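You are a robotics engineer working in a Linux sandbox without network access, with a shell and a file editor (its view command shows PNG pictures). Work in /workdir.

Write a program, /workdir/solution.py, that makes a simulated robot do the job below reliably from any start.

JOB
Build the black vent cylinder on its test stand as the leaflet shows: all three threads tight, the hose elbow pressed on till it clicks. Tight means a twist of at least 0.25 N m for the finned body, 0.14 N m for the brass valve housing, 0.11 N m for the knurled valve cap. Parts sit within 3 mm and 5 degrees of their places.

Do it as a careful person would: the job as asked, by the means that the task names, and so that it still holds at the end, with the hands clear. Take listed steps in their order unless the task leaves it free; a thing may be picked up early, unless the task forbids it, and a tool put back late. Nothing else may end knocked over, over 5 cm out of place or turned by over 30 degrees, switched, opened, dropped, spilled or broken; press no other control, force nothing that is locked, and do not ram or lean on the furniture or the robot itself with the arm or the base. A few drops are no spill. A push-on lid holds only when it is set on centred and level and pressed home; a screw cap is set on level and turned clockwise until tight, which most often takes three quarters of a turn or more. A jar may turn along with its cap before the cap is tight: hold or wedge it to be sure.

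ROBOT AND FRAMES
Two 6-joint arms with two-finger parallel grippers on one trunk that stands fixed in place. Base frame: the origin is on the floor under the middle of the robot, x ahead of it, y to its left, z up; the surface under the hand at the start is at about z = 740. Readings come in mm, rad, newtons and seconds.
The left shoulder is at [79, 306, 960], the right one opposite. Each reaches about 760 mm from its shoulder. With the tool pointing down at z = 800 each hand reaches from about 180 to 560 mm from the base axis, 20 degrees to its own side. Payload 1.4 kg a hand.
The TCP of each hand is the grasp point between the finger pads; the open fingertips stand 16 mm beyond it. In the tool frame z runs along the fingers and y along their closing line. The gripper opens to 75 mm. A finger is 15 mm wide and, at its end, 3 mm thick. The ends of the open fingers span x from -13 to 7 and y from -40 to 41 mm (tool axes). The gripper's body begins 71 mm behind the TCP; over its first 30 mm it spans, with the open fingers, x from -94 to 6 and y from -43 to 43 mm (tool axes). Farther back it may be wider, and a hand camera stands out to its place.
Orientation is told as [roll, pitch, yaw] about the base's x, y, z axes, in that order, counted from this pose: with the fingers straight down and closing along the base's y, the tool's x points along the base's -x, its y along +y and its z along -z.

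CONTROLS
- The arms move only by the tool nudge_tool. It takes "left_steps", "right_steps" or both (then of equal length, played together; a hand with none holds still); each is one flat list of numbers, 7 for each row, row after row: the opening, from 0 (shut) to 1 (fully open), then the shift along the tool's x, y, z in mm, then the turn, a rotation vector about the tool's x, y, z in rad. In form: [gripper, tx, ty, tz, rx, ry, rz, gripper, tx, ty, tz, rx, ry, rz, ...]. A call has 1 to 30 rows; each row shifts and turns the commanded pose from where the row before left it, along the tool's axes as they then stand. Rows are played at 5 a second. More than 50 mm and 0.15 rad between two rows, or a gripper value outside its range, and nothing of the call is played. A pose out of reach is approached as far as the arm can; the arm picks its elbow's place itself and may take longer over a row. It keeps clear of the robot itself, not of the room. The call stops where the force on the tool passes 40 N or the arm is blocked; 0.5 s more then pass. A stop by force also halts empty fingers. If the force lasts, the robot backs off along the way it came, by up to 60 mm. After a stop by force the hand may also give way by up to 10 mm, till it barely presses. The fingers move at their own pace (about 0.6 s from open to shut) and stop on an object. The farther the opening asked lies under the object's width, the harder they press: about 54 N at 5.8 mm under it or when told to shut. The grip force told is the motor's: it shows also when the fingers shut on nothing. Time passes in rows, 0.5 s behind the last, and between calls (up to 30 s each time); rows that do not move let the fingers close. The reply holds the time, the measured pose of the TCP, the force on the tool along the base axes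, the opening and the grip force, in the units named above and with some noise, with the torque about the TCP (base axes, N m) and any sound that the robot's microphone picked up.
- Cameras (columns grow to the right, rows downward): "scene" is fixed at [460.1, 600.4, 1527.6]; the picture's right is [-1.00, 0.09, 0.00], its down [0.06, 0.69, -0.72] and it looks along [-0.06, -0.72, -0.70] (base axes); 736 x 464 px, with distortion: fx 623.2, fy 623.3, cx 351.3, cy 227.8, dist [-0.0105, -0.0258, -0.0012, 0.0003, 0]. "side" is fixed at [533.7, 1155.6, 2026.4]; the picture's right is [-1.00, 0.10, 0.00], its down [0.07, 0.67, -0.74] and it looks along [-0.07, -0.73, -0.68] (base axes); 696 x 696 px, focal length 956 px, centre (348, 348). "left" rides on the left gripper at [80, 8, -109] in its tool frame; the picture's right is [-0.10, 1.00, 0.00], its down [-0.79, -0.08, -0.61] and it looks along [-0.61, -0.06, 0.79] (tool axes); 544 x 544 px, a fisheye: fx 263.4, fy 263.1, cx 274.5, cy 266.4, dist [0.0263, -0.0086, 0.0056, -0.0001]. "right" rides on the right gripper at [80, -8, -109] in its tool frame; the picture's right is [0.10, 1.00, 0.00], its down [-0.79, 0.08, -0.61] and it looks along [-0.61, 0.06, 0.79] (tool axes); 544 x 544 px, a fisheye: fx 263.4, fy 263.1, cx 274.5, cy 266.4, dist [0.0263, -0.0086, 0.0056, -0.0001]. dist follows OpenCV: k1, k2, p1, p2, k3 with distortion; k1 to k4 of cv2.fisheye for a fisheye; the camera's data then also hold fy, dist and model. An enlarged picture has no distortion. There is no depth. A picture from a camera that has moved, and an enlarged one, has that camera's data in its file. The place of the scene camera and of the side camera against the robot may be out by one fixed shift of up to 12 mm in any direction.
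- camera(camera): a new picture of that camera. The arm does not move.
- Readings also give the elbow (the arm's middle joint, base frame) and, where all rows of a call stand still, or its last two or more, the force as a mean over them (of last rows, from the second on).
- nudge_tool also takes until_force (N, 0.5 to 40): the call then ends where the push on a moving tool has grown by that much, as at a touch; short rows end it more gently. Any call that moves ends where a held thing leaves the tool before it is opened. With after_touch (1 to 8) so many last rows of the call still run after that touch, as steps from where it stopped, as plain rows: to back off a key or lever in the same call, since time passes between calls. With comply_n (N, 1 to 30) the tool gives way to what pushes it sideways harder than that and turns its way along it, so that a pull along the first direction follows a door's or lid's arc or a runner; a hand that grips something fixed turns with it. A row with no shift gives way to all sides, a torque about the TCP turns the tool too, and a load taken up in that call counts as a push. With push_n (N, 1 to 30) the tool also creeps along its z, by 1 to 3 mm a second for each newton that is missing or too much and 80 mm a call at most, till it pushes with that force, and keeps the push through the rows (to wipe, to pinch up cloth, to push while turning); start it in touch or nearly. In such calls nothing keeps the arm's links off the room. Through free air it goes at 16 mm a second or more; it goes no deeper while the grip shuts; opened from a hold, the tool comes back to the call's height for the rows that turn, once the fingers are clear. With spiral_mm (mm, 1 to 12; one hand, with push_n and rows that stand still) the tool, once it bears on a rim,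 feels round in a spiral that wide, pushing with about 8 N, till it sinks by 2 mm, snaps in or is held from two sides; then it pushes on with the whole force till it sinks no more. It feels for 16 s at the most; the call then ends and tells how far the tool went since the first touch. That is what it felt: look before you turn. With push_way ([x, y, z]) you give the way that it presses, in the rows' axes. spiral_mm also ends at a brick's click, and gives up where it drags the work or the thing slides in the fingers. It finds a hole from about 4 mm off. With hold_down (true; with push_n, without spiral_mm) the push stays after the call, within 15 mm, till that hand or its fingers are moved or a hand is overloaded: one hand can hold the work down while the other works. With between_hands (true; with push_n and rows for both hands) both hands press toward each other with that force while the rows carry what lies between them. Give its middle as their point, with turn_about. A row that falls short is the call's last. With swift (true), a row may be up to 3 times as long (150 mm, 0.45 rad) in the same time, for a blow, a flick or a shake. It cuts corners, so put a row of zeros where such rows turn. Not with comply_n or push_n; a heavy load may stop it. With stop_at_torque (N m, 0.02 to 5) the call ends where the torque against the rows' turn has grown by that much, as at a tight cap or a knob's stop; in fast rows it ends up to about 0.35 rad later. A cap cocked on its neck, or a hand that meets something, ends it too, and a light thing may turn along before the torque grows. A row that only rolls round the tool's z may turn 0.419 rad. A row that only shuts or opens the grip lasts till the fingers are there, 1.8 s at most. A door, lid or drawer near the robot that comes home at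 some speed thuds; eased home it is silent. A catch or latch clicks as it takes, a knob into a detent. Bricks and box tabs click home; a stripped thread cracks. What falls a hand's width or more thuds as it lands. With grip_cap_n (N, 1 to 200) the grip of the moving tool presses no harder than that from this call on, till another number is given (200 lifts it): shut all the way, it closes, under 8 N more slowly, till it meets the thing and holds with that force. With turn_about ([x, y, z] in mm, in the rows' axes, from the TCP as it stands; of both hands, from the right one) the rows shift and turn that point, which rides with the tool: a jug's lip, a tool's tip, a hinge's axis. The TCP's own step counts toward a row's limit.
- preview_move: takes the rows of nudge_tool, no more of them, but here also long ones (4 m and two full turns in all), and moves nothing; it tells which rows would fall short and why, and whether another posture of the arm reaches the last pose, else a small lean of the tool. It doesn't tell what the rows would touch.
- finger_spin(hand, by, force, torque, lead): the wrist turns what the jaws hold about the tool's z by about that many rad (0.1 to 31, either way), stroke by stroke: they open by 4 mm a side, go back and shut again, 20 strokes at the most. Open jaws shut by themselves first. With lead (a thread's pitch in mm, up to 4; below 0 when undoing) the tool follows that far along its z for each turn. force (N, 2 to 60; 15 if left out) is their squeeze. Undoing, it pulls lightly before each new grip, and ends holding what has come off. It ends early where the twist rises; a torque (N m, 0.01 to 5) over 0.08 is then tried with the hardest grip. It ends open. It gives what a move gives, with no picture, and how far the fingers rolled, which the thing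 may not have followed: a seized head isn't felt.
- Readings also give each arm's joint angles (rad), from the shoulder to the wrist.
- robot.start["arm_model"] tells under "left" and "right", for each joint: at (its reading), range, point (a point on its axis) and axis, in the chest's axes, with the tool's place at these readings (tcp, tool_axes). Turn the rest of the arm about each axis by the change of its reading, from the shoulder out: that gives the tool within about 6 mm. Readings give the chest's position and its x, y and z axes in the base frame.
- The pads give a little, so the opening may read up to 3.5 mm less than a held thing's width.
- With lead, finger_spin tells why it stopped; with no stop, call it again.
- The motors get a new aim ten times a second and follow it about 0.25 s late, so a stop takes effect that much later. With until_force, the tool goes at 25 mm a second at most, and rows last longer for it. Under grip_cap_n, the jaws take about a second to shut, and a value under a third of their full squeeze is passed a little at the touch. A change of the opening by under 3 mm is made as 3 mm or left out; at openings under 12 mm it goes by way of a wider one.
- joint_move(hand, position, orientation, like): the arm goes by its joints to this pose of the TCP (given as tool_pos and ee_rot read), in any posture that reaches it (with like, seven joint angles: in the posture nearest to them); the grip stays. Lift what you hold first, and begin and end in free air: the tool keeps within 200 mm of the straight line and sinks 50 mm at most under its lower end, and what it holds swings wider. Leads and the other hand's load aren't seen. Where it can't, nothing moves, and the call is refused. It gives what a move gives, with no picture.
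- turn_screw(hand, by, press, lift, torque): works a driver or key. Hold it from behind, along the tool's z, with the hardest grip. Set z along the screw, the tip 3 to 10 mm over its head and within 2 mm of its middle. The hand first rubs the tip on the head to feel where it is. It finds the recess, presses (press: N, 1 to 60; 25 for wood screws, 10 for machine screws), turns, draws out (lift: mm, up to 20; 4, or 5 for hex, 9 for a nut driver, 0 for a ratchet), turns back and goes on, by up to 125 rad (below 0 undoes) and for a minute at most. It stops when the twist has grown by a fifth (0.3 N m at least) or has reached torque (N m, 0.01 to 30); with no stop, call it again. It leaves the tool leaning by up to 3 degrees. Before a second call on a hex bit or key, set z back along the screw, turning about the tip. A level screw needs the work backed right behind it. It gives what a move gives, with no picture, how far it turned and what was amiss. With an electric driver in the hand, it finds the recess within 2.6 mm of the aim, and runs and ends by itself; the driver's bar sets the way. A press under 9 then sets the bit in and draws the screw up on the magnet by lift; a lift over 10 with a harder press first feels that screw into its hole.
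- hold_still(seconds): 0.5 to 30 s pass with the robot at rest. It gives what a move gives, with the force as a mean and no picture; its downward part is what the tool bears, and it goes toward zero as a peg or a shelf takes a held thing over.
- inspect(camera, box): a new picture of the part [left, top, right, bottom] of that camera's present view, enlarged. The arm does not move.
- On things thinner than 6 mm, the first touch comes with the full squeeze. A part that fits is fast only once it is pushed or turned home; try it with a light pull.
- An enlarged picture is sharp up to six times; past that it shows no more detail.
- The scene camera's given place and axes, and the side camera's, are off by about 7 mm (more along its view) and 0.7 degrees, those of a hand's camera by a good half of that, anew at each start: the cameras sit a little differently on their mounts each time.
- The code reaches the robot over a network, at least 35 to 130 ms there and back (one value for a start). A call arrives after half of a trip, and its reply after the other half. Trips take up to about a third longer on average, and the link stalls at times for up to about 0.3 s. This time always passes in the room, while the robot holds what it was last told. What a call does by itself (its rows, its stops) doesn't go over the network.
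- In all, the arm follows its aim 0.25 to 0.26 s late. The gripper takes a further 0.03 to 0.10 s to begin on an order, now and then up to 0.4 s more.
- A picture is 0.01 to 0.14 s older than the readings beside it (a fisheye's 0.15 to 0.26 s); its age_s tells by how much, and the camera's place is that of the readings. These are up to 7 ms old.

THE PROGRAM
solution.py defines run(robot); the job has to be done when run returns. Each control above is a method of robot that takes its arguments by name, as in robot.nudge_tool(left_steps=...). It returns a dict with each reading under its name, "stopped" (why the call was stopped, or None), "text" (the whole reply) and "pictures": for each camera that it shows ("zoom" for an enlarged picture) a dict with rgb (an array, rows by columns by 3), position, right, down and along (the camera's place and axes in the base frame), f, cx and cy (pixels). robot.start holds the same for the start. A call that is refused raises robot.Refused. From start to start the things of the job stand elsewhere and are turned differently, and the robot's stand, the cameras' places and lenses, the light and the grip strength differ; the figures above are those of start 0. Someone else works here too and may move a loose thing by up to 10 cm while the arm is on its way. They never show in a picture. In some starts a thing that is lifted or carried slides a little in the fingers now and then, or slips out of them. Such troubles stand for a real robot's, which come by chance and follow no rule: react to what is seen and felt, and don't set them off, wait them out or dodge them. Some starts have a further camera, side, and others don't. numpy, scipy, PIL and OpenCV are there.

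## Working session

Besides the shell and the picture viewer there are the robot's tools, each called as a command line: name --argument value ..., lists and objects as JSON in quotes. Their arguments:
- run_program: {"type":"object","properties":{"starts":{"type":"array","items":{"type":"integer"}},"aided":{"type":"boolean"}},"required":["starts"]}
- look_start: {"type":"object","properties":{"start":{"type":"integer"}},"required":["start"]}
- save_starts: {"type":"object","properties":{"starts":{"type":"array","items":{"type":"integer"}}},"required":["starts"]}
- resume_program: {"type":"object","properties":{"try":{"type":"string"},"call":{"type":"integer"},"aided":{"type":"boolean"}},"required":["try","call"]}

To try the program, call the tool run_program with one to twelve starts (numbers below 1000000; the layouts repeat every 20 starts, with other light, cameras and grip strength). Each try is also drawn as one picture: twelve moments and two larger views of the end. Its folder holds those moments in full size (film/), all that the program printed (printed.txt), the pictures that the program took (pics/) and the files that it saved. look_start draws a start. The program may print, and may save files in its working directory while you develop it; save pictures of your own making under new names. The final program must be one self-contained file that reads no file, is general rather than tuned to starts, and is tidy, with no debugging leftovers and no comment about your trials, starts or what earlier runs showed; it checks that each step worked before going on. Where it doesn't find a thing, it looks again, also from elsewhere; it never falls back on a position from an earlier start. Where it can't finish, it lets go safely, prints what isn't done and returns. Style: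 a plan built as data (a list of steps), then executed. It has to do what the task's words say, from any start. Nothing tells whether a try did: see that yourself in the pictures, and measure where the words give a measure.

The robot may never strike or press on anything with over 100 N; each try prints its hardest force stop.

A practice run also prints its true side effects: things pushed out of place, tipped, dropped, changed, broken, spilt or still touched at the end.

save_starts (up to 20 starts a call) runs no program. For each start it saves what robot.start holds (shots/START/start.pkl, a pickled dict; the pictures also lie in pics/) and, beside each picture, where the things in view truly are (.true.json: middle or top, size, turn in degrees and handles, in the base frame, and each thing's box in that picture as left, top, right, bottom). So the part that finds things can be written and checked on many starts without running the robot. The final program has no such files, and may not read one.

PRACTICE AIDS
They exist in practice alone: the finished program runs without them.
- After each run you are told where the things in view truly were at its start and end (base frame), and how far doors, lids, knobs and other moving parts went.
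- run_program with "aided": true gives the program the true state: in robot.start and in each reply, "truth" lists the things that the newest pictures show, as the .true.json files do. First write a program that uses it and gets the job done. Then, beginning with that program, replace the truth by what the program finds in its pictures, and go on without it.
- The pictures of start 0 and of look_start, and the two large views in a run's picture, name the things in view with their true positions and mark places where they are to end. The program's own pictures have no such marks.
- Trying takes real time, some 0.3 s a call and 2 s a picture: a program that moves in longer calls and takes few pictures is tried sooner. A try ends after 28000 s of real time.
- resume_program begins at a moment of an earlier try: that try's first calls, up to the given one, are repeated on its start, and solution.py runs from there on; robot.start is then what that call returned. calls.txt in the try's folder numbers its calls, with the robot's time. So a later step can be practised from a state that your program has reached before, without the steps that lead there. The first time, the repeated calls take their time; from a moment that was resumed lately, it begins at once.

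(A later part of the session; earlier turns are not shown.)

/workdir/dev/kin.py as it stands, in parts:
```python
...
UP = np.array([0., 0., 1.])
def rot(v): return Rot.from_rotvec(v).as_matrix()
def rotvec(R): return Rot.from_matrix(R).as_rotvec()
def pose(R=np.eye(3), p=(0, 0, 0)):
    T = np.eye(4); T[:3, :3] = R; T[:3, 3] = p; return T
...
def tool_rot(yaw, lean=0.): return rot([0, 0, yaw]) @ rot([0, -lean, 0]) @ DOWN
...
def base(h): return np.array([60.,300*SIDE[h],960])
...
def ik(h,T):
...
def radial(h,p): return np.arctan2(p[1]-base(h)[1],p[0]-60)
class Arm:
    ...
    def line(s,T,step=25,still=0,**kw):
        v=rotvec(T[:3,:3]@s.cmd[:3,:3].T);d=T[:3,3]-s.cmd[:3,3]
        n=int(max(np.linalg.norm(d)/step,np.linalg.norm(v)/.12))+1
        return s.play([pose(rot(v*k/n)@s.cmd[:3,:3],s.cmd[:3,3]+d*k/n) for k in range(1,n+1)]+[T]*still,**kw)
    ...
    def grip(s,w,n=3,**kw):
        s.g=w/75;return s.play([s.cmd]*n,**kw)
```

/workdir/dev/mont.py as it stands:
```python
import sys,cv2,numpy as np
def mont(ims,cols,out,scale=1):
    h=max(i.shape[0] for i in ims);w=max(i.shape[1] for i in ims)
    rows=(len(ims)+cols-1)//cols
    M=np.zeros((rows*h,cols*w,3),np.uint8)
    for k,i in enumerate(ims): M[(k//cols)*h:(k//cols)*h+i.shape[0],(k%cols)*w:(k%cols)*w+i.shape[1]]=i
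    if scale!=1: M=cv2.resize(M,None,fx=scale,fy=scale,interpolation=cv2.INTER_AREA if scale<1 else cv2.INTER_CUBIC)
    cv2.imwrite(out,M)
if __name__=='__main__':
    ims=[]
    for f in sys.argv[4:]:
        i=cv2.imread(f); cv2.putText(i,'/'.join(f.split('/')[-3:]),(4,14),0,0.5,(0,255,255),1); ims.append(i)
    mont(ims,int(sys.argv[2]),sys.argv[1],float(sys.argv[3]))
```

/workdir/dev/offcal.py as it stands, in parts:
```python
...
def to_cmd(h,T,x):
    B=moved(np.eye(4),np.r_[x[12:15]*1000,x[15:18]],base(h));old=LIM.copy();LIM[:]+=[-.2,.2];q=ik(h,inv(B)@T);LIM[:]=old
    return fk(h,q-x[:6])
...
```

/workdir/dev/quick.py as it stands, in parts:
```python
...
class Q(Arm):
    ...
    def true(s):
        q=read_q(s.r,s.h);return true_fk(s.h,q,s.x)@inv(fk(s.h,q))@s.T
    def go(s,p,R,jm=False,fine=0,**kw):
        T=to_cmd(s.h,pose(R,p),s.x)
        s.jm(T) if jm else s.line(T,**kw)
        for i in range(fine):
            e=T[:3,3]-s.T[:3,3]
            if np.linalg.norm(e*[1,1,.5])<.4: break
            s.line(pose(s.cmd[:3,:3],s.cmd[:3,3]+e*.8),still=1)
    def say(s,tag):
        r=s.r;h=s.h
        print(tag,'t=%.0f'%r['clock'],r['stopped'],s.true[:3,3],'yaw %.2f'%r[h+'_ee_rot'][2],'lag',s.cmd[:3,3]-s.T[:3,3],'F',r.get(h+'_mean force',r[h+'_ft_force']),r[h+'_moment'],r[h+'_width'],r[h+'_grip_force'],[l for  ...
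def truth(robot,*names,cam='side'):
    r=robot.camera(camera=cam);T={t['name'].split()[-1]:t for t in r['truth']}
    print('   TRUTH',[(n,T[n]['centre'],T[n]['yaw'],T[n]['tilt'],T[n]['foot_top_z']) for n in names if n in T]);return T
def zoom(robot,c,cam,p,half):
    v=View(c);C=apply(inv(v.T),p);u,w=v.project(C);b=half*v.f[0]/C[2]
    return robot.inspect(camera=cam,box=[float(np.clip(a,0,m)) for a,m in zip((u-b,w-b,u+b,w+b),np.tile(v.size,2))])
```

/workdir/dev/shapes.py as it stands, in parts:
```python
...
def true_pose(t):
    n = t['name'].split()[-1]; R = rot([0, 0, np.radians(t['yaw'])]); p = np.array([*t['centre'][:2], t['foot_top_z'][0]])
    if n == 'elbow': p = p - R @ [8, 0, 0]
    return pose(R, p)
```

```bash
cd /workdir; cat runs/009_start7/solution.py; cat runs/007_start7/solution.py; python3 -c "
import json
for t in json.load(open('shots/7/pics/000_side.true.json'))['things']: print(t)
" | cut -c1-250
```

```text
import sys;sys.path.insert(0,'/workdir/dev')
from quick import *
def run(robot):
    A=Q(robot,'left',7);P=lambda x,y,z:np.array([x,y,z],float);sc=robot.camera(camera='scene')['pictures']['scene']
    st=P(301.5,58,0);y=radial('left',st)
    A.grip(72)
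    for k in range(11):
        A.go(st+UP*925,tool_rot(y+1.4),still=1)
        A.grip(0,2,grip_cap_n=25)
        A.go(st+UP*922,tool_rot(y-1.4),still=1);A.say('turned');A.grip(72,1);truth(robot,'body','sleeve')
    zoom(robot,sc,'scene',st+UP*830,70)
import sys;sys.path.insert(0,'/workdir/dev')
from quick import *
def run(robot):
    A=Q(robot,'left',7);P=lambda x,y,z:np.array([x,y,z],float);sc=robot.camera(camera='scene')['pictures']['scene']
    st=P(301,58,0);R=tool_rot(radial('left',st),.4)
    def pick(p,z,w,f=25,lean=0):
        R=tool_rot(radial('left',p),lean);A.go(p+UP*(z+70),R,jm=True);A.grip(min(75,w+25),1);A.go(p+UP*(z+45),R,fine=2);A.go(p+UP*z,R,fine=3,step=10);A.grip(0,6,grip_cap_n=f);A.say('gripped');A.go(p+UP*(z+30),R,step=8,still=4);A.say('lifted');A.go(p+UP*(z+20),R,step=8,still=4);A.say('lowered');return R
    p=P(511,436,0);A.go(P(330,400,930),tool_rot(0),jm=True);R1=pick(p,770,53,10,.4);A.go(p+UP*840,R1);A.go(P(330,400,930),tool_rot(0),jm=True);A.go(st+UP*900,R,jm=True);A.go(st+UP*846,R,step=15,fine=4);truth(robot,'washer','sleeve')
    robot.inspect(camera='left',box=[180,160,370,350])
    A.go(st+UP*824,R,step=2,still=2);A.say('washer down');A.grip(75);A.go(st+UP*930,R);truth(robot,'washer','sleeve');zoom(robot,sc,'scene',st+UP*790,70)
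    R=tool_rot(radial('left',st)+1)
    p=P(439,256,0);R1=pick(p,832,58);A.go(p+UP*900,R1);A.go(P(330,200,950),R1);A.go(st+UP*950,R,jm=True);A.go(st+UP*930,R,step=15,fine=4);truth(robot,'body','sleeve')
    robot.inspect(camera='left',box=[150,110,400,360])
    for z in (922,916,910):
        A.go(st+UP*z,R,step=2,still=2);A.say('down %d'%z);truth(robot,'body','sleeve')
    zoom(robot,sc,'scene',st+UP*830,70)
    for k in range(1,6):
        A.go(st+UP*914,rot([0,0,-.4*k])@R,still=2);A.say('turned');truth(robot,'body','sleeve')
    zoom(robot,sc,'scene',st+UP*830,70)
{'name': 'vent test stand', 'centre': [344.0, 128.0, 770.0], 'size': [120.0, 100.0, 60.0], 'yaw': -169.0, 'tilt': 0, 'foot_top_z': [740.0, 800.0], 'box': [326, 412, 432, 494]}
{'name': 'vent sleeve', 'centre': [301.0, 334.0, 776.0], 'size': [54.0, 54.0, 72.0], 'yaw': -4.0, 'tilt': 0, 'foot_top_z': [740.0, 812.0], 'box': [298, 531, 343, 596]}
{'name': 'sealing washer', 'centre': [511.0, 436.0, 764.0], 'size': [53.0, 53.0, 4.0], 'yaw': 178.0, 'tilt': 0, 'foot_top_z': [762.0, 766.0], 'box': [113, 527, 157, 565]}
{'name': 'valve poppet', 'centre': [562.0, 93.0, 753.0], 'size': [11.0, 11.0, 26.0], 'yaw': 1.0, 'tilt': 0, 'foot_top_z': [740.0, 766.0], 'box': [265, 368, 272, 384]}
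{'name': 'valve spring', 'centre': [528.0, -76.0, 751.0], 'size': [10.0, 10.0, 23.0], 'yaw': -49.0, 'tilt': 0, 'foot_top_z': [740.0, 763.0]}
{'name': 'finned body', 'centre': [439.0, 256.0, 801.0], 'size': [58.0, 58.0, 123.0], 'yaw': -79.0, 'tilt': 0, 'foot_top_z': [740.0, 863.0], 'box': [242, 414, 290, 503]}
{'name': 'brass valve housing', 'centre': [454.0, 149.0, 759.0], 'size': [28.0, 24.0, 38.0], 'yaw': 175.0, 'tilt': 0, 'foot_top_z': [740.0, 778.0], 'box': [295, 411, 315, 437]}
{'name': 'knurled valve cap', 'centre': [560.0, -163.0, 757.0], 'size': [26.0, 26.0, 34.0], 'yaw': -164.0, 'tilt': 0, 'foot_top_z': [740.0, 774.0], 'box': [356, 275, 369, 286]}
{'name': 'hose elbow', 'centre': [462.0, -227.0, 751.0], 'size': [32.0, 16.0, 23.0], 'yaw': 165.0, 'tilt': 0, 'foot_top_z': [740.0, 763.0], 'box': [423, 277, 440, 294]}
{'name': 'washer rest', 'centre': [511.0, 436.0, 753.0], 'size': [56.0, 56.0, 26.0], 'yaw': -92.0, 'tilt': 0, 'foot_top_z': [740.0, 766.0], 'box': [115, 538, 160, 575]}
{'name': 'valve parts board', 'centre': [445.0, -105.0, 753.0], 'size': [160.0, 110.0, 26.0], 'yaw': -90.0, 'tilt': 0, 'foot_top_z': [740.0, 766.0], 'box': [347, 291, 457, 379]}
{'name': 'vent leaflet', 'centre': [729.0, 143.0, 873.0], 'size': [420.0, 193.0, 265.0], 'yaw': -84.0, 'tilt': 0, 'foot_top_z': [740.0, 1005.0], 'box': [0, 136, 281, 474]}
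```

View /workdir/runs/009_start7/film.png

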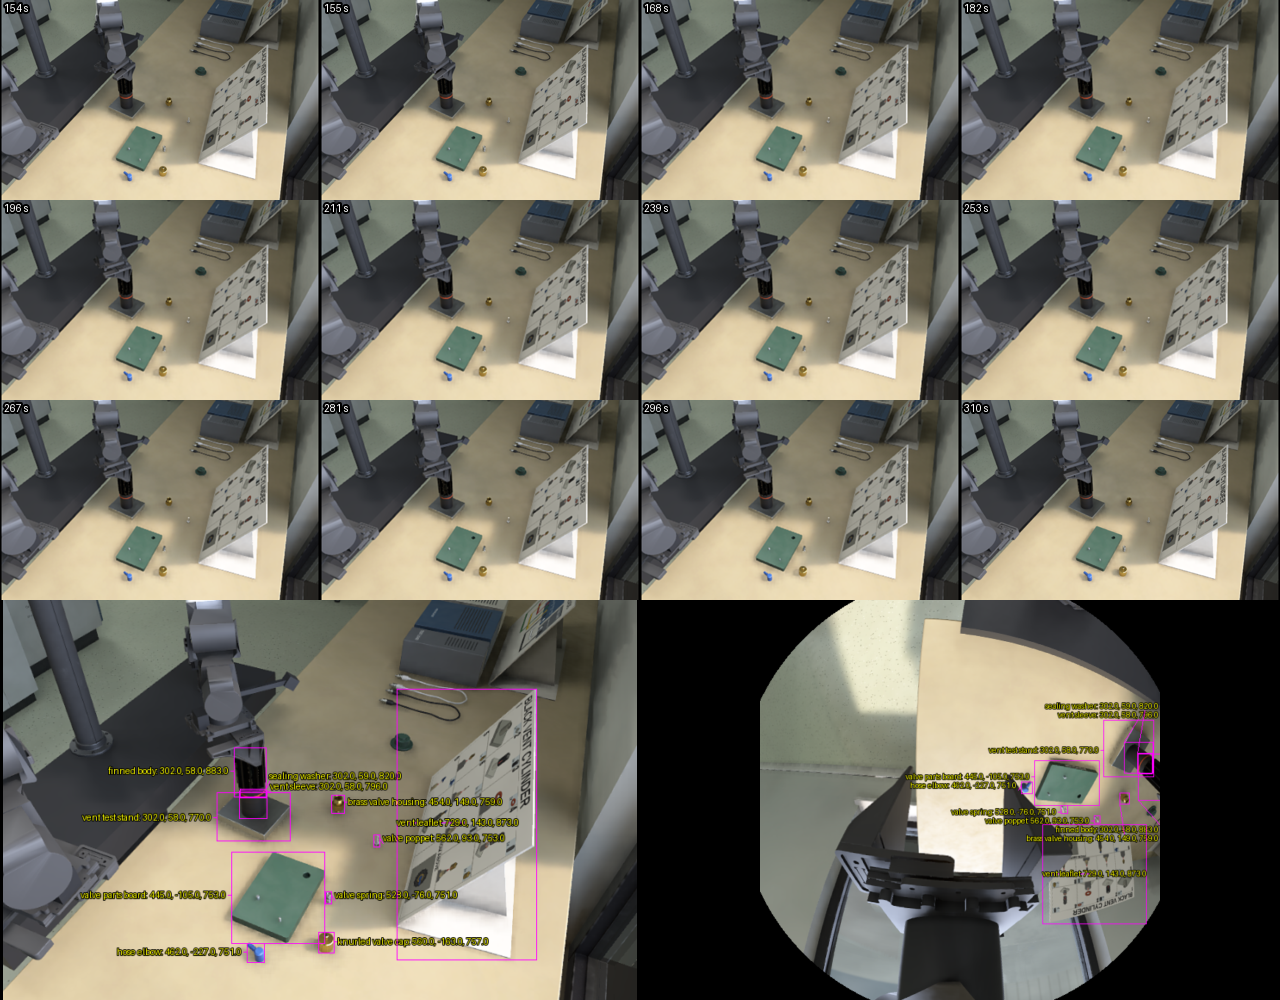

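```bash
cd /workdir; python3 -c "
import sys;sys.path.insert(0,'dev')
from kin import *
for r in (300,350,400,432,500,600,700):
  print(r,[(l,None if (q:=ik('right',pose(tool_rot(0,np.radians(l)),base('right')+[r,0,805-960]))) is None else q[1:4].round(2).tolist()) for l in (50,60,70,80,90)])
"
cat > solution.py <<'E'
import sys;sys.path.insert(0,'/workdir/dev')
from quick import *
def run(robot):
    A=Q(robot,'left',7);B=Q(robot,'right',7);P=lambda x,y,z:np.array([x,y,z],float);sc=robot.camera(camera='scene')['pictures']['scene']
    st=P(301.5,58,0);y=radial('left',st);yb=radial('right',st);RB=tool_rot(yb,1.1)
    B.go(st+UP*808-RB[:,2]*60,RB,jm=True);B.go(st+UP*808-RB[:,2]*50,RB,fine=2);B.go(st+UP*805-RB[:,2]*6,RB,step=10,fine=3);B.grip(0,4,grip_cap_n=200);B.say('hold')
    zoom(robot,sc,'scene',st+UP*870,170)
    A.go(st+UP*925,tool_rot(y+.6),still=1,fine=2);A.grip(0,4,grip_cap_n=200);A.say('grip');truth(robot,'body','sleeve')
    for k in range(1,13):
        A.line(pose(rot([0,0,-.07])@A.cmd[:3,:3],A.cmd[:3,3]),still=3);B.r=A.r
        print(k,A.r['left_ee_rot'][2],A.r['left_joint angles'][6],A.r['left_moment'],A.r['left_mean force'],A.r['right_ee_rot'][2],A.r['right_moment'],A.r['right_mean force'],A.r['left_width'],[l for l in A.r['text'].split('\n') if not l.startswith(('left','right','chest','clock'))]);truth(robot,'body','sleeve')
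    print(A.r['text'])
E
```

```text
300 [(50, [0.08, 2.88, -0.69]), (60, [0.27, 3.02, -1.19]), (70, None), (80, None), (90, None)]
350 [(50, [0.22, 2.68, -0.64]), (60, [0.34, 2.82, -1.06]), (70, None), (80, None), (90, None)]
400 [(50, [0.35, 2.47, -0.56]), (60, [0.42, 2.61, -0.94]), (70, [0.59, 2.7, -1.37]), (80, None), (90, None)]
432 [(50, [0.43, 2.33, -0.5]), (60, [0.48, 2.48, -0.87]), (70, [0.61, 2.57, -1.27]), (80, None), (90, None)]
500 [(50, [0.61, 2.02, -0.36]), (60, [0.63, 2.17, -0.7]), (70, [0.71, 2.28, -1.06]), (80, [0.84, 2.32, -1.42]), (90, None)]
600 [(50, [0.91, 1.44, -0.08]), (60, [0.88, 1.65, -0.43]), (70, [0.91, 1.78, -0.77]), (80, [0.99, 1.85, -1.09]), (90, [1.1, 1.85, -1.39])]
700 [(50, None), (60, [1.28, 0.83, -0.01]), (70, [1.22, 1.09, -0.39]), (80, [1.25, 1.21, -0.72]), (90, [1.33, 1.24, -1.0])]
```

resume_program --try "009_start7" --call 185 --aided true

```text
start 7: the program crashed; ended at 327 s after 19 calls; force stops 0; side effects: vent fins is still touched; picture: runs/012_start7/film.png
truly, at the start (base frame, mm): vent test stand middle [344.0, 128.0, 770.0], turned -169.0 degrees; vent sleeve middle [301.0, 334.0, 776.0], turned -4.0 degrees; sealing washer middle [511.0, 436.0, 764.0], turned 178.0 degrees; valve poppet middle [562.0, 93.0, 753.0], turned 1.0 degrees; valve spring middle [528.0, -76.0, 751.0], turned -49.0 degrees; finned body middle [439.0, 256.0, 801.0], turned -79.0 degrees; brass valve housing middle [454.0, 149.0, 759.0], turned 175.0 degrees; knurled valve cap middle [560.0, -163.0, 757.0], turned -164.0 degrees; hose elbow middle [462.0, -227.0, 751.0], turned 165.0 degrees; washer rest middle [511.0, 436.0, 753.0], turned -92.0 degrees; valve parts board middle [445.0, -105.0, 753.0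], turned -90.0 degrees; vent leaflet middle [729.0, 143.0, 873.0], turned -84.0 degrees
truly, at the end (base frame, mm): vent test stand middle [302.0, 58.0, 770.0], turned 174.0 degrees; vent sleeve middle [302.0, 58.0, 796.0], turned -146.0 degrees; sealing washer middle [302.0, 59.0, 820.0], turned 53.0 degrees; valve poppet middle [562.0, 93.0, 753.0], turned 1.0 degrees; valve spring middle [528.0, -76.0, 751.0], turned -49.0 degrees; finned body middle [302.0, 58.0, 884.0], turned -123.0 degrees; brass valve housing middle [454.0, 149.0, 759.0], turned 175.0 degrees; knurled valve cap middle [560.0, -163.0, 757.0], turned -164.0 degrees; hose elbow middle [462.0, -227.0, 751.0], turned 165.0 degrees; valve parts board middle [445.0, -105.0, 753.0], turned -90.0 degrees; vent leaflet middle [729.0, 143.0, 873.0], turned -84.0 degrees
hold t=320 None [285.2  34.5 821.8] yaw 0.87 lag [ 41.3  62.  -50. ] F [-3.06, -4.76, 5.01] [0.0, 0.02, 0.07] 46.9 54.3 []
grip t=325 None [302.5  63.2 920.1] yaw -1.91 lag [  1.2 -22.1  17.6] F [-0.92, 2.64, -0.14] [0.04, -0.1, -0.13] 55.9 59.0 []
   TRUTH [('body', [302.0, 58.0, 883.0], -122.0, 0, [822.0, 945.0]), ('sleeve', [302.0, 58.0, 796.0], -145.0, 0, [760.0, 832.0])]
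1 -1.927 -1.072 [0.22, 0.14, 0.25] [2.13, -1.53, 1.47] 0.872 [-0.08, -0.08, -0.08] [-5.69, -8.5, 8.27] 55.9 []
   TRUTH [('body', [302.0, 58.0, 884.0], -123.0, 0, [822.0, 945.0]), ('sleeve', [302.0, 58.0, 796.0], -146.0, 0, [760.0, 832.0])]
Traceback (most recent call last):
  File "solution.py", line 11, in run
    print(k,A.r['left_ee_rot'][2],A.r['left_joint angles'][6],A.r['left_moment'],A.r['left_mean force'],A.r['right_ee_rot'][2],A.r['right_moment'],A.r['right_mean force'],A.r['left_width'],[l for l in A.r['text'].split('\n') if not l.startswith(('left','right','chest','clock'))]);truth(robot,'body','sleeve')
                                                                                 ~~~^^^^^^^^^^^^^^^^^^^
KeyError: 'left_mean force'
```

```bash
cd /workdir; ls runs/012_start7/pics; cat runs/012_start7/calls.txt | tail -20; python3 dev/mont.py tmp/a.png 1 1 $(ls runs/012_start7/pics/*zoom*.png)
```

```text
224_zoom.json
224_zoom.png
225_scene.json
225_scene.png
235_zoom.json
235_zoom.png
240_side.json
240_side.png
242_side.json
242_side.png
185 310.3 s inspect
186 310.4 s camera
187 312.2 s joint_move
188 313.0 s nudge_tool
189 314.0 s nudge_tool
190 314.9 s nudge_tool
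191 316.1 s nudge_tool
192 316.9 s nudge_tool
193 317.8 s nudge_tool
194 318.5 s nudge_tool
195 320.1 s nudge_tool
196 320.2 s inspect
197 321.4 s nudge_tool
198 322.2 s nudge_tool
199 323.1 s nudge_tool
200 324.6 s nudge_tool
201 324.8 s camera
202 326.2 s nudge_tool
203 326.3 s camera
204 327.1 s nudge_tool
```

View /workdir/tmp/a.png

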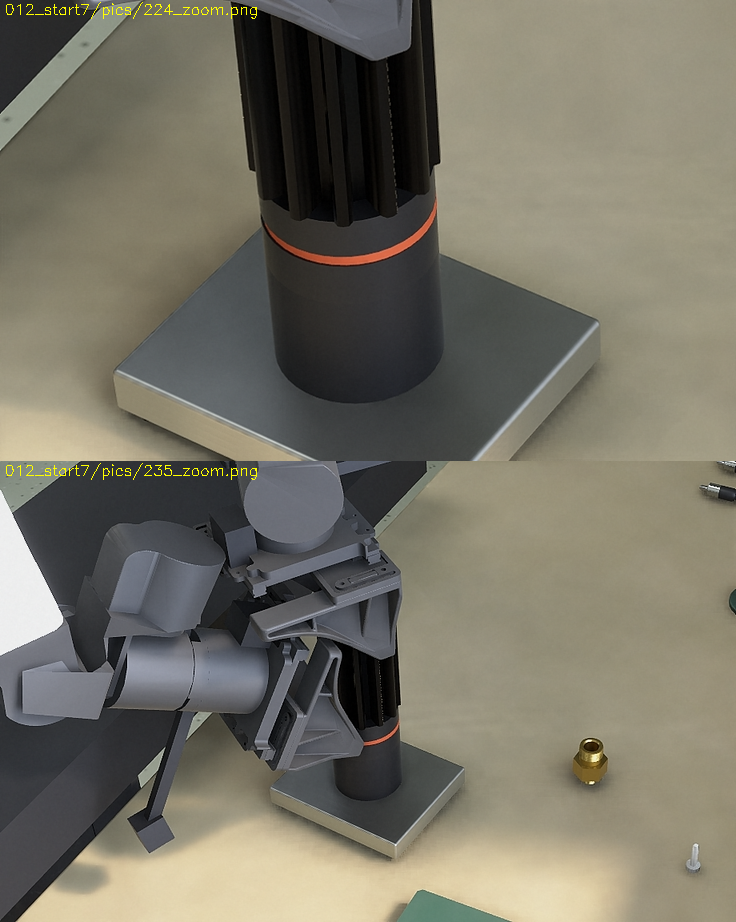

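```bash
cd /workdir; cat >> dev/quick.py <<'E'
def notes(r): return [l for l in r['text'].split('\n') if not l.startswith(('left_','right_','chest','clock','right joints','left joints'))]
def rows(A,Ts):
    c=A.cmd;o=[]
    for T in Ts: d=inv(c)@T;o+=[float(A.g),*map(float,d[:3,3]),*map(float,rotvec(d[:3,:3]))];c=T
    return o
E
cat > solution.py <<'E'
import sys;sys.path.insert(0,'/workdir/dev')
from quick import *
def run(robot):
    A=Q(robot,'left',7);B=Q(robot,'right',7);P=lambda x,y,z:np.array([x,y,z],float);sc=robot.camera(camera='scene')['pictures']['scene']
    st=P(301.5,58,0);y=radial('left',st);yb=radial('right',st);RB=tool_rot(yb,1.15)
    B.go(st+UP*808-RB[:,2]*80,RB,jm=True);B.say('pre')
    Ts=[to_cmd('right',pose(RB,st+UP*805-RB[:,2]*d),B.x) for d in range(70,-1,-5)]
    print(robot.preview_move(right_steps=rows(B,Ts)))
    A.go(st+UP*930,tool_rot(y),still=1);A.say('a')
    print(robot.preview_move(right_steps=rows(B,Ts))['text'])
    A.go(st+UP*930,tool_rot(y,.5),still=1,fine=2);A.say('a')
    print(robot.preview_move(right_steps=rows(B,Ts))['text'])
    B.go(st+UP*805-RB[:,2]*6,RB,step=10,fine=1);print(B.r['text']);B.say('hold')
    zoom(robot,sc,'scene',st+UP*870,170)
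E
```

```text
(no output)
```

resume_program --try "009_start7" --call 185 --aided true

```text
start 7: the program ran to its end; ended at 323 s after 12 calls; force stops 0; side effects: vent fins is still touched; picture: runs/013_start7/film.png
truly, at the start (base frame, mm): vent test stand middle [344.0, 128.0, 770.0], turned -169.0 degrees; vent sleeve middle [301.0, 334.0, 776.0], turned -4.0 degrees; sealing washer middle [511.0, 436.0, 764.0], turned 178.0 degrees; valve poppet middle [562.0, 93.0, 753.0], turned 1.0 degrees; valve spring middle [528.0, -76.0, 751.0], turned -49.0 degrees; finned body middle [439.0, 256.0, 801.0], turned -79.0 degrees; brass valve housing middle [454.0, 149.0, 759.0], turned 175.0 degrees; knurled valve cap middle [560.0, -163.0, 757.0], turned -164.0 degrees; hose elbow middle [462.0, -227.0, 751.0], turned 165.0 degrees; washer rest middle [511.0, 436.0, 753.0], turned -92.0 degrees; valve parts board middle [445.0, -105.0, 753.0], turned -90.0 degrees; vent leaflet middle [729.0, 143.0, 873.0], turned -84.0 degrees
truly, at the end (base frame, mm): vent test stand middle [302.0, 58.0, 770.0], turned 174.0 degrees; vent sleeve middle [302.0, 58.0, 797.0], turned -144.0 degrees; sealing washer middle [303.0, 59.0, 821.0], turned 54.0 degrees; valve poppet middle [562.0, 93.0, 753.0], turned 1.0 degrees; valve spring middle [528.0, -76.0, 751.0], turned -49.0 degrees; finned body middle [304.0, 61.0, 884.0], turned -121.0 degrees; brass valve housing middle [454.0, 149.0, 759.0], turned 175.0 degrees; knurled valve cap middle [560.0, -163.0, 757.0], turned -164.0 degrees; hose elbow middle [462.0, -227.0, 751.0], turned 165.0 degrees; valve parts board middle [445.0, -105.0, 753.0], turned -90.0 degrees; vent leaflet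 middle [729.0, 143.0, 873.0], turned -84.0 degrees; washer rest middle [510.0, 435.0, 753.0], turned -91.0 degrees
'foot_top_z': [760.0, 832.0]}, {'name': 'sealing washer', 'centre': [302.0, 59.0, 820.0], 'size': [53.0, 53.0, 4.0], 'yaw': 54.0, 'tilt': 0, 'foot_top_z': [818.0, 822.0]}, {'name': 'valve poppet', 'centre': [562.0, 93.0, 753.0], 'size': [11.0, 11.0, 26.0], 'yaw': 1.0, 'tilt': 0, 'foot_top_z': [740.0, 766.0]}, {'name': 'valve spring', 'centre': [528.0, -76.0, 751.0], 'size': [10.0, 10.0, 23.0], 'yaw': -49.0, 'tilt': 0, 'foot_top_z': [740.0, 763.0]}, {'name': 'finned body', 'centre': [302.0, 58.0, 883.0], 'size': [58.0, 58.0, 123.0], 'yaw': -122.0, 'tilt': 0, 'foot_top_z': [822.0, 945.0]}, {'name': 'brass valve housing', 'centre': [454.0, 149.0, 759.0], 'size': [28.0, 24.0, 38.0], 'yaw': 175.0, 'tilt': 0, 'foot_top_z': [740.0, 778.0]}, {'name': 'knurled valve cap', 'centre': [560.0, -163.0, 757.0], 'size': [26.0, 26.0, 34.0], 'yaw': -164.0, 'tilt': 0, 'foot_top_z': [740.0, 774.0]}, {'name': 'hose elbow', 'centre': [462.0, -227.0, 751.0], 'size': [32.0, 16.0, 23.0], 'yaw': 165.0, 'tilt': 0, 'foot_top_z': [740.0, 763.0]}, {'name': 'valve parts board', 'centre': [445.0, -105.0, 753.0], 'size': [160.0, 110.0, 26.0], 'yaw': -90.0, 'tilt': 0, 'foot_top_z': [740.0, 766.0]}, {'name': 'vent leaflet', 'centre': [729.0, 143.0, 873.0], 'size': [420.0, 193.0, 265.0], 'yaw': -84.0, 'tilt': 0, 'foot_top_z': [740.0, 1005.0]}], 'pictures': {}}
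a t=316 None [301.8  56.7 929.9] yaw -0.80 lag [-0.3  1.2  0.2] F [0.1, -1.0, -0.5] [-0.02, 0.01, -0.05] 71.5 0.0 []
every row is in reach
a t=319 None [302.6  57.9 930.5] yaw -0.79 lag [-1.4  1.3  0.7] F [0.2, -1.5, 0.4] [0.01, -0.01, 0.02] 71.5 0.0 []
every row is in reach
clock: 322.6
left_tool_pos: [310.7, 74.2, 924.5]
left_ee_rot: [0.014, -0.426, -0.796]
left_ft_force: [2.4, -0.3, 1.0]
left_moment: [-0.16, 0.1, -0.02]
left_width: 71.3
left_grip_force: 0.0
left_joint angles: [0.735, 0.052, 0.0, 2.007, 0.656, 1.56, -0.054]
left_elbow: [85.0, 277.0, 1224.0]
right_tool_pos: [297.5, 56.5, 819.4]
right_ee_rot: [0.115, -1.183, 0.836]
right_ft_force: [-8.8, -11.3, 5.4]
right_moment: [1.08, -0.75, 0.01]
right_width: 75.0
right_grip_force: 0.1
right_joint angles: [0.988, 0.503, 0.0, 2.578, -1.124, 1.597, 0.058]
right_elbow: [141.1, -176.9, 1191.0]
right joints allow a turn about the tool's z of: [0.524, -1.396]
chest position: [-0.2, -0.4, 959.9]
chest axes: [[1.0, 0.0, 0.0002], [0.0, 1.0, 0.0002], [-0.0002, -0.0002, 1.0]]
hold t=323 None [298.   52.4 811.7] yaw 0.84 lag [ 2.1  3.5 -7.6] F [-8.8, -11.3, 5.4] [1.08, -0.75, 0.01] 75.0 0.1 []
```

```bash
cd /workdir; head -c 900 runs/013_start7/printed.txt; cat > solution.py <<'E'
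import sys;sys.path.insert(0,'/workdir/dev')
from quick import *
def run(robot):
    A=Q(robot,'left',7);B=Q(robot,'right',7);P=lambda x,y,z:np.array([x,y,z],float);sc=robot.camera(camera='scene')['pictures']['scene']
    st=P(301.5,58,0);y=radial('left',st);yb=radial('right',st);RB=tool_rot(yb,1.25);u=P(np.cos(yb),np.sin(yb),0)
    A.go(st+UP*930,tool_rot(y),still=1)
    B.go(st+UP*830-u*80,RB,jm=True);B.go(st+UP*813-u*60,RB,fine=2);B.go(st+UP*813-u*9,RB,step=10,fine=2);B.grip(0,4,grip_cap_n=200);B.say('hold')
    zoom(robot,sc,'scene',st+UP*870,170)
    A.go(st+UP*920,tool_rot(y+.4,.4),still=1,fine=2);A.grip(0,4,grip_cap_n=200);A.say('grip');truth(robot,'body','sleeve')
    for k in range(1,13):
        A.go(st+UP*920,tool_rot(y+.4-.07*k,.4),still=3);B.r=A.r
        print(k,A.r['left_ee_rot'][2],A.r['left_moment'],A.r.get('left_mean force'),A.r['right_ee_rot'][2],A.r['right_moment'],A.r['right_ft_force'],A.r['left_width'],notes(A.r),[t['yaw'] for t in robot.camera(camera='side')['truth'] if t['name'][-4:] in ('body','eeve')])
E
```

```text
pre t=312 None [261.7  -2.5 840.5] yaw 0.84 lag [-1.  -0.1  0.2] F [2.4, 2.6, -4.5] [0.06, -0.04, 0.07] 75.0 0.1 []
{'stopped': None, 'text': 'right hand would fall short: row 12, 13, 14, 15 (row 12: the arm would meet the other arm; short by 5.0 mm and 0.0 rad; no clear posture reaches the last pose from here; it does with the tool turned by [0.192, -0.052, 0.157] rad about the base axes)', 'right hand would fall short': 'row 12, 13, 14, 15 (row 12: the arm would meet the other arm; short by 5.0 mm and 0.0 rad; no clear posture reaches the last pose from here; it does with the tool turned by [0.192, -0.052, 0.157] rad about the base axes)', 'truth': [{'name': 'vent test stand', 'centre': [302.0, 58.0, 770.0], 'size': [120.0, 100.0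, 60.0], 'yaw': 174.0, 'tilt': 0, 'foot_top_z': [740.0, 800.0]}, {'name': 'vent sleeve', 'centre': [302.0, 58.0, 796.0], 'size': [54.0, 54.0, 72.0], 'yaw': -14
```

resume_program --try "009_start7" --call 185 --aided true

```text
start 7: the program crashed; ended at 314 s after 3 calls; force stops 0; side effects: none; picture: runs/014_start7/film.png
truly, at the start (base frame, mm): vent test stand middle [344.0, 128.0, 770.0], turned -169.0 degrees; vent sleeve middle [301.0, 334.0, 776.0], turned -4.0 degrees; sealing washer middle [511.0, 436.0, 764.0], turned 178.0 degrees; valve poppet middle [562.0, 93.0, 753.0], turned 1.0 degrees; valve spring middle [528.0, -76.0, 751.0], turned -49.0 degrees; finned body middle [439.0, 256.0, 801.0], turned -79.0 degrees; brass valve housing middle [454.0, 149.0, 759.0], turned 175.0 degrees; knurled valve cap middle [560.0, -163.0, 757.0], turned -164.0 degrees; hose elbow middle [462.0, -227.0, 751.0], turned 165.0 degrees; washer rest middle [511.0, 436.0, 753.0], turned -92.0 degrees; valve parts board middle [445.0, -105.0, 753.0], turned -90.0 degrees; vent leaflet middle [729.0, 143.0, 873.0], turned -84.0 degrees
truly, at the end (base frame, mm): vent test stand middle [302.0, 58.0, 770.0], turned 174.0 degrees; vent sleeve middle [302.0, 58.0, 796.0], turned -145.0 degrees; sealing washer middle [302.0, 59.0, 820.0], turned 54.0 degrees; valve poppet middle [562.0, 93.0, 753.0], turned 1.0 degrees; valve spring middle [528.0, -76.0, 751.0], turned -49.0 degrees; finned body middle [302.0, 58.0, 883.0], turned -122.0 degrees; brass valve housing middle [454.0, 149.0, 759.0], turned 175.0 degrees; knurled valve cap middle [560.0, -163.0, 757.0], turned -164.0 degrees; hose elbow middle [462.0, -227.0, 751.0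], turned 165.0 degrees; valve parts board middle [445.0, -105.0, 753.0], turned -90.0 degrees; vent leaflet middle [729.0, 143.0, 873.0], turned -84.0 degrees
Traceback (most recent call last):
  File "solution.py", line 7, in run
    B.go(st+UP*830-u*80,RB,jm=True);B.go(st+UP*813-u*60,RB,fine=2);B.go(st+UP*813-u*9,RB,step=10,fine=2);B.grip(0,4,grip_cap_n=200);B.say('hold')
    ~~~~^^^^^^^^^^^^^^^^^^^^^^^^^^^
  File "/workdir/dev/quick.py", line 11, in go
    s.jm(T) if jm else s.line(T,**kw)
    ~~~~^^^
  File "/workdir/dev/kin.py", line 57, in jm
    s.r=s.robot.joint_move(hand=s.h,position=list(map(float,T[:3,3])),orientation=list(map(float,Rot.from_matrix(T[:3,:3]@DOWN).as_euler('xyz'))));s.cmd=T
        ~~~~~~~~~~~~~~~~~~^^^^^^^^^^^^^^^^^^^^^^^^^^^^^^^^^^^^^^^^^^^^^^^^^^^^^^^^^^^^^^^^^^^^^^^^^^^^^^^^^^^^^^^^^^^^^^^^^^^^^^^^^^^^^^^^^^^^^^^^
Refused: it found no way there; nothing moved
```

```bash
cd /workdir; sed -i 's/RB=tool_rot(yb,1.25)/RB=tool_rot(yb,1.23)/; s/B.go(st+UP\*830-u\*80,RB,jm=True);B.go(st+UP\*813-u\*60,RB,fine=2)/B.go(st+UP*830-u*70,tool_rot(yb,1.05),jm=True);B.go(st+UP*813-u*50,tool_rot(yb,1.15),fine=2)/' solution.py
```

```text
(no output)
```

resume_program --try "009_start7" --call 185 --aided true

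```text
start 7: the program ran to its end; ended at 347 s after 40 calls; force stops 0; side effects: vent sleeve is still touched; vent seal is still touched; vent fins is still touched; picture: runs/015_start7/film.png
truly, at the start (base frame, mm): vent test stand middle [344.0, 128.0, 770.0], turned -169.0 degrees; vent sleeve middle [301.0, 334.0, 776.0], turned -4.0 degrees; sealing washer middle [511.0, 436.0, 764.0], turned 178.0 degrees; valve poppet middle [562.0, 93.0, 753.0], turned 1.0 degrees; valve spring middle [528.0, -76.0, 751.0], turned -49.0 degrees; finned body middle [439.0, 256.0, 801.0], turned -79.0 degrees; brass valve housing middle [454.0, 149.0, 759.0], turned 175.0 degrees; knurled valve cap middle [560.0, -163.0, 757.0], turned -164.0 degrees; hose elbow middle [462.0, -227.0, 751.0], turned 165.0 degrees; washer rest middle [511.0, 436.0, 753.0], turned -92.0 degrees; valve parts board middle [445.0, -105.0, 753.0], turned -90.0 degrees; vent leaflet middle [729.0, 143.0, 873.0], turned -84.0 degrees
truly, at the end (base frame, mm): vent test stand middle [305.0, 64.0, 770.0], turned 167.0 degrees; vent sleeve middle [306.0, 64.0, 797.0], turned -163.0 degrees; sealing washer middle [307.0, 64.0, 821.0], turned 35.0 degrees; valve poppet middle [562.0, 93.0, 753.0], turned 1.0 degrees; valve spring middle [528.0, -76.0, 751.0], turned -49.0 degrees; finned body middle [307.0, 61.0, 884.0], turned -161.0 degrees; brass valve housing middle [454.0, 149.0, 759.0], turned 175.0 degrees; knurled valve cap middle [560.0, -163.0, 757.0], turned -164.0 degrees; hose elbow middle [462.0, -227.0, 751.0], turned 165.0 degrees; valve parts board middle [445.0, -105.0, 753.0], turned -90.0 degrees; vent leaflet middle [729.0, 143.0, 873.0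], turned -84.0 degrees; washer rest middle [510.0, 435.0, 753.0], turned -91.0 degrees
hold t=323 None [295.2  50.7 811.7] yaw 0.81 lag [1.8 2.8 1.4] F [-0.97, -2.24, 1.94] [0.0, 0.05, 0.02] 53.8 58.8 []
grip t=329 None [299.4  57.1 923. ] yaw -0.42 lag [  6.4 -11.   -9.2] F [-3.8, 5.29, 5.9] [-0.13, -0.1, -0.05] 56.8 59.1 []
   TRUTH [('body', [303.0, 57.0, 884.0], -122.0, 1, [822.0, 946.0]), ('sleeve', [302.0, 58.0, 796.0], -145.0, 1, [760.0, 833.0])]
1 -0.426 [0.17, -0.07, 0.54] [1.79, -4.6, 4.2] 0.78 [0.0, -0.06, -0.3] [-0.9, -1.3, 1.1] 56.8 [] [-146.0, -123.0]
2 -0.45 [0.24, 0.03, 0.89] [-1.18, -1.56, 2.67] 0.766 [-0.11, -0.13, -0.7] [-2.6, -1.6, 2.5] 56.8 [] [-147.0, -124.0]
3 -0.475 [0.17, -0.09, 1.28] [-1.08, -2.87, 3.22] 0.722 [-0.01, -0.25, -1.0] [-4.1, -0.8, 1.4] 56.8 [] [-148.0, -126.0]
4 -0.515 [0.24, -0.3, 1.54] [-2.44, -2.96, 3.0] 0.707 [0.02, -0.35, -1.26] [-4.4, -0.2, 2.8] 56.8 [] [-149.0, -128.0]
5 -0.564 [0.06, -0.25, 1.7] [-3.3, -1.37, 1.16] 0.688 [0.04, -0.39, -1.35] [-5.6, -0.7, 1.3] 56.8 [] [-149.0, -131.0]
6 -0.612 [0.0, -0.19, 1.89] [-1.56, -2.6, 2.05] 0.675 [0.16, -0.46, -1.4] [-5.2, -0.8, 1.6] 56.8 [] [-150.0, -133.0]
7 -0.655 [-0.14, -0.18, 2.05] [-2.78, -0.7, 1.15] 0.651 [0.14, -0.38, -1.49] [-6.3, -0.3, 2.1] 56.8 [] [-151.0, -136.0]
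8 -0.704 [-0.14, -0.21, 2.21] [-4.83, -0.02, 0.19] 0.633 [0.05, -0.34, -1.65] [-6.2, -0.5, 2.2] 56.8 [] [-153.0, -138.0]
9 -0.79 [-0.54, -0.18, 1.95] [-4.06, 1.65, 0.38] 0.599 [0.45, -0.43, -1.63] [-4.9, -0.3, 1.1] 56.8 [] [-155.0, -143.0]
10 -0.864 [-0.5, -0.3, 1.94] [-2.04, 0.3, 1.25] 0.588 [0.23, -0.24, -1.67] [-6.0, 0.4, 1.5] 56.8 [] [-157.0, -147.0]
11 -1.004 [-0.21, -0.56, 1.32] [-3.78, 0.41, 0.39] 0.661 [0.16, -0.01, -0.86] [-3.7, 1.7, 0.1] 56.8 [] [-162.0, -155.0]
12 -1.096 [-0.34, -0.15, 1.08] [-3.65, 1.95, 0.45] 0.688 [-0.23, -0.09, -1.12] [-3.8, -0.1, 2.4] 56.8 [] [-163.0, -161.0]
```

```bash
cd /workdir; tail -1 runs/015_start7/calls.txt; cat >> dev/quick.py <<'E'
P=lambda x,y,z:np.array([x,y,z],float)
def tru(robot,*names):
    T={}
    for cam in ('side','scene','left','right'):
        T.update({t['name'].split()[-1]:t for t in robot.camera(camera=cam)['truth']})
        if all(n in T for n in names): break
    return T
def show(A,*names):
    T={t['name'].split()[-1]:t for t in A.r['truth']}
    print('      ',[(n,T[n]['centre'][:2],T[n]['yaw'],T[n]['tilt'],T[n]['foot_top_z']) for n in names if n in T]);return T
def xy(t): return true_pose(t)[:3,3]*[1,1,0]
def pick(A,name,z,w,f=25,lean=0,yaw=None):
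    p=xy(tru(A.robot,name)[name]);R=tool_rot(radial(A.h,p) if yaw is None else yaw,lean);A.go(p+UP*(z+70),R,jm=True);A.grip(min(75,w+20),1);A.go(p+UP*(z+45),R,fine=2)
    p=xy(tru(A.robot,name)[name]);A.go(p+UP*(z+45),R,fine=2);A.go(p+UP*z,R,fine=3,step=10);A.grip(0,8,grip_cap_n=f);A.say('gripped');show(A,name);A.go(p+UP*(z+60),R,step=10,still=2);A.say('lifted');show(A,name);return R
def shift(A,d,**kw): return A.line(pose(A.cmd[:3,:3],A.cmd[:3,3]+d),**kw)
def align(A,name,onto):
    for i in range(4):
        T=tru(A.robot,name,onto);e=xy(T[onto])-xy(T[name])
        if np.abs(e).max()<.6: break
        shift(A,e*.8,still=2)
    A.say('aligned');show(A,name,onto)
def swing(A,a,dz=0,**kw): return A.line(pose(rot([0,0,a])@A.cmd[:3,:3],A.cmd[:3,3]+UP*dz),**kw)
E
cat > solution.py <<'E'
import sys;sys.path.insert(0,'/workdir/dev')
from quick import *
def run(robot):
    A=Q(robot,'left',7);B=Q(robot,'right',7);sc=robot.camera(camera='scene')['pictures']['scene']
    A.grip(75);B.grip(75);A.cmd=A.T;B.cmd=B.T;shift(A,UP*50);st=xy(tru(robot,'body')['body']);y=radial('left',st);yb=radial('right',st);u=P(np.cos(yb),np.sin(yb),0)
    B.go(st+UP*830-u*70,tool_rot(yb,1.05));B.go(P(300,-250,930),tool_rot(0),jm=True)
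    A.go(P(330,250,990),tool_rot(0),jm=True)
    pick(A,'housing',767,24,lean=.3,yaw=np.radians(-35))
    A.go(P(330,250,990),tool_rot(0,.3),jm=True);A.go(st+UP*1000,tool_rot(y+.8,.3),jm=True);A.go(st+UP*976,tool_rot(y+.8,.3),fine=2,step=8);align(A,'housing','body')
    robot.inspect(camera='left',box=[200,180,350,330])
    for k in range(4): shift(A,-UP*4,step=2,still=2);A.say('down');show(A,'housing','body')
    for k in range(4): swing(A,-.45,still=2);A.say('turn');show(A,'housing','body')
    zoom(robot,sc,'scene',st+UP*960,60)
E
```

```text
225 347.1 s camera
```

resume_program --try "015_start7" --call 205 --aided true

```text
start 7: the program ran to its end; ended at 378 s after 41 calls; force stops 0; side effects: vent valve is still touched; picture: runs/016_start7/film.png
truly, at the start (base frame, mm): vent test stand middle [344.0, 128.0, 770.0], turned -169.0 degrees; vent sleeve middle [301.0, 334.0, 776.0], turned -4.0 degrees; sealing washer middle [511.0, 436.0, 764.0], turned 178.0 degrees; valve poppet middle [562.0, 93.0, 753.0], turned 1.0 degrees; valve spring middle [528.0, -76.0, 751.0], turned -49.0 degrees; finned body middle [439.0, 256.0, 801.0], turned -79.0 degrees; brass valve housing middle [454.0, 149.0, 759.0], turned 175.0 degrees; knurled valve cap middle [560.0, -163.0, 757.0], turned -164.0 degrees; hose elbow middle [462.0, -227.0, 751.0], turned 165.0 degrees; washer rest middle [511.0, 436.0, 753.0], turned -92.0 degrees; valve parts board middle [445.0, -105.0, 753.0], turned -90.0 degrees; vent leaflet middle [729.0, 143.0, 873.0], turned -84.0 degrees
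truly, at the end (base frame, mm): vent test stand middle [302.0, 58.0, 770.0], turned 174.0 degrees; vent sleeve middle [301.0, 58.0, 797.0], turned -151.0 degrees; sealing washer middle [300.0, 58.0, 821.0], turned 48.0 degrees; valve poppet middle [562.0, 93.0, 753.0], turned 1.0 degrees; valve spring middle [528.0, -76.0, 751.0], turned -49.0 degrees; finned body middle [298.0, 58.0, 884.0], turned -128.0 degrees; brass valve housing middle [295.0, 58.0, 958.0], turned 108.0 degrees; knurled valve cap middle [560.0, -163.0, 757.0], turned -164.0 degrees; hose elbow middle [462.0, -227.0, 751.0], turned 165.0 degrees; valve parts board middle [445.0, -105.0, 753.0], turned -90.0 degrees
ped t=355 None [452.8 149.5 764.5] yaw -0.61 lag [-0.1 -0.1 -0.6] F [0.16, -0.07, 0.43] [-0.02, 0.01, -0.05] 26.9 23.1 []
       [('housing', [454.0, 148.0], 175.0, 0, [740.0, 778.0])]
lifted t=357 None [450.2 150.7 819.3] yaw -0.61 lag [ 3.8 -1.7  7.4] F [0.67, -0.44, -2.77] [-0.03, -0.02, -0.01] 26.9 22.9 []
       [('housing', [451.0, 150.0], 175.0, 1, [794.0, 833.0])]
aligned t=364 None [300.5  58.5 974.9] yaw 0.00 lag [3.4 0.9 1.8] F [-1.02, 0.24, -1.24] [-0.06, 0.07, 0.01] 26.9 22.0 []
       [('housing', [301.0, 58.0], -149.0, 1, [950.0, 989.0]), ('body', [301.0, 58.0], -124.0, 0, [822.0, 945.0])]
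down t=366 None [301.7  58.2 973.2] yaw 0.00 lag [ 2.2  1.2 -0.5] F [-0.46, -0.23, 0.26] [0.0, 0.05, -0.01] 26.9 22.8 []
       [('housing', [302.0, 57.0], -150.0, 1, [948.0, 987.0]), ('body', [301.0, 58.0], -124.0, 0, [822.0, 945.0])]
down t=368 None [302.1  58.4 968.9] yaw 0.00 lag [ 1.9  1.  -0.1] F [0.92, -1.71, 1.52] [0.03, 0.03, 0.01] 26.9 22.4 []
       [('housing', [303.0, 57.0], -150.0, 1, [944.0, 983.0]), ('body', [301.0, 58.0], -124.0, 0, [822.0, 945.0])]
down t=369 None [301.8  58.9 967.9] yaw 0.00 lag [ 2.2  0.5 -3.1] F [1.32, -2.03, 2.48] [0.01, -0.03, -0.02] 26.9 22.8 []
       [('housing', [302.0, 58.0], -150.0, 1, [943.0, 982.0]), ('body', [301.0, 58.0], -124.0, 0, [822.0, 945.0])]
down t=371 None [301.2  59.  963.6] yaw 0.00 lag [ 2.8  0.4 -2.9] F [-0.41, -0.9, 2.28] [0.08, -0.04, 0.04] 26.9 22.7 []
       [('housing', [302.0, 58.0], -150.0, 0, [939.0, 977.0]), ('body', [302.0, 58.0], -124.0, 0, [822.0, 945.0])]
turn t=373 None [300.2  57.7 963.8] yaw -0.43 lag [ 3.5  1.7 -2.7] F [0.47, -0.12, 1.43] [-0.16, 0.15, 0.06] 26.9 22.6 []
       [('housing', [302.0, 57.0], -174.0, 0, [939.0, 977.0]), ('body', [302.0, 58.0], -127.0, 0, [822.0, 945.0])]
turn t=374 None [298.6  56.5 963.6] yaw -0.88 lag [ 4.9  2.9 -2.3] F [2.03, -1.98, 3.42] [-0.14, 0.3, 0.03] 26.9 22.7 []
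       [('housing', [299.0, 55.0], 160.0, 1, [939.0, 978.0]), ('body', [300.0, 56.0], -127.0, 1, [822.0, 946.0])]
turn t=376 None [296.9  55.9 963.9] yaw -1.32 lag [ 6.6  3.6 -2.6] F [0.41, -0.83, 2.53] [-0.11, 0.24, 0.06] 26.9 22.7 []
       [('housing', [297.0, 55.0], 134.0, 2, [939.0, 978.0]), ('body', [299.0, 56.0], -127.0, 2, [822.0, 947.0])]
turn t=378 None [295.4  58.8 963.5] yaw -1.78 lag [ 8.2  0.8 -2.4] F [-0.83, -0.28, 1.39] [-0.07, 0.41, 0.1] 26.9 23.2 []
       [('housing', [295.0, 58.0], 108.0, 2, [939.0, 978.0]), ('body', [298.0, 58.0], -128.0, 2, [821.0, 947.0])]
```

```bash
cd /workdir; tail -8 runs/016_start7/calls.txt;python3 dev/mont.py tmp/a.png 2 1 $(ls runs/016_start7/pics/*zoom*.png | tail -2)
```

```text
239 367.6 s nudge_tool
240 369.2 s nudge_tool
241 370.9 s nudge_tool
242 372.6 s nudge_tool
243 374.4 s nudge_tool
244 376.2 s nudge_tool
245 378.1 s nudge_tool
246 378.1 s inspect
```

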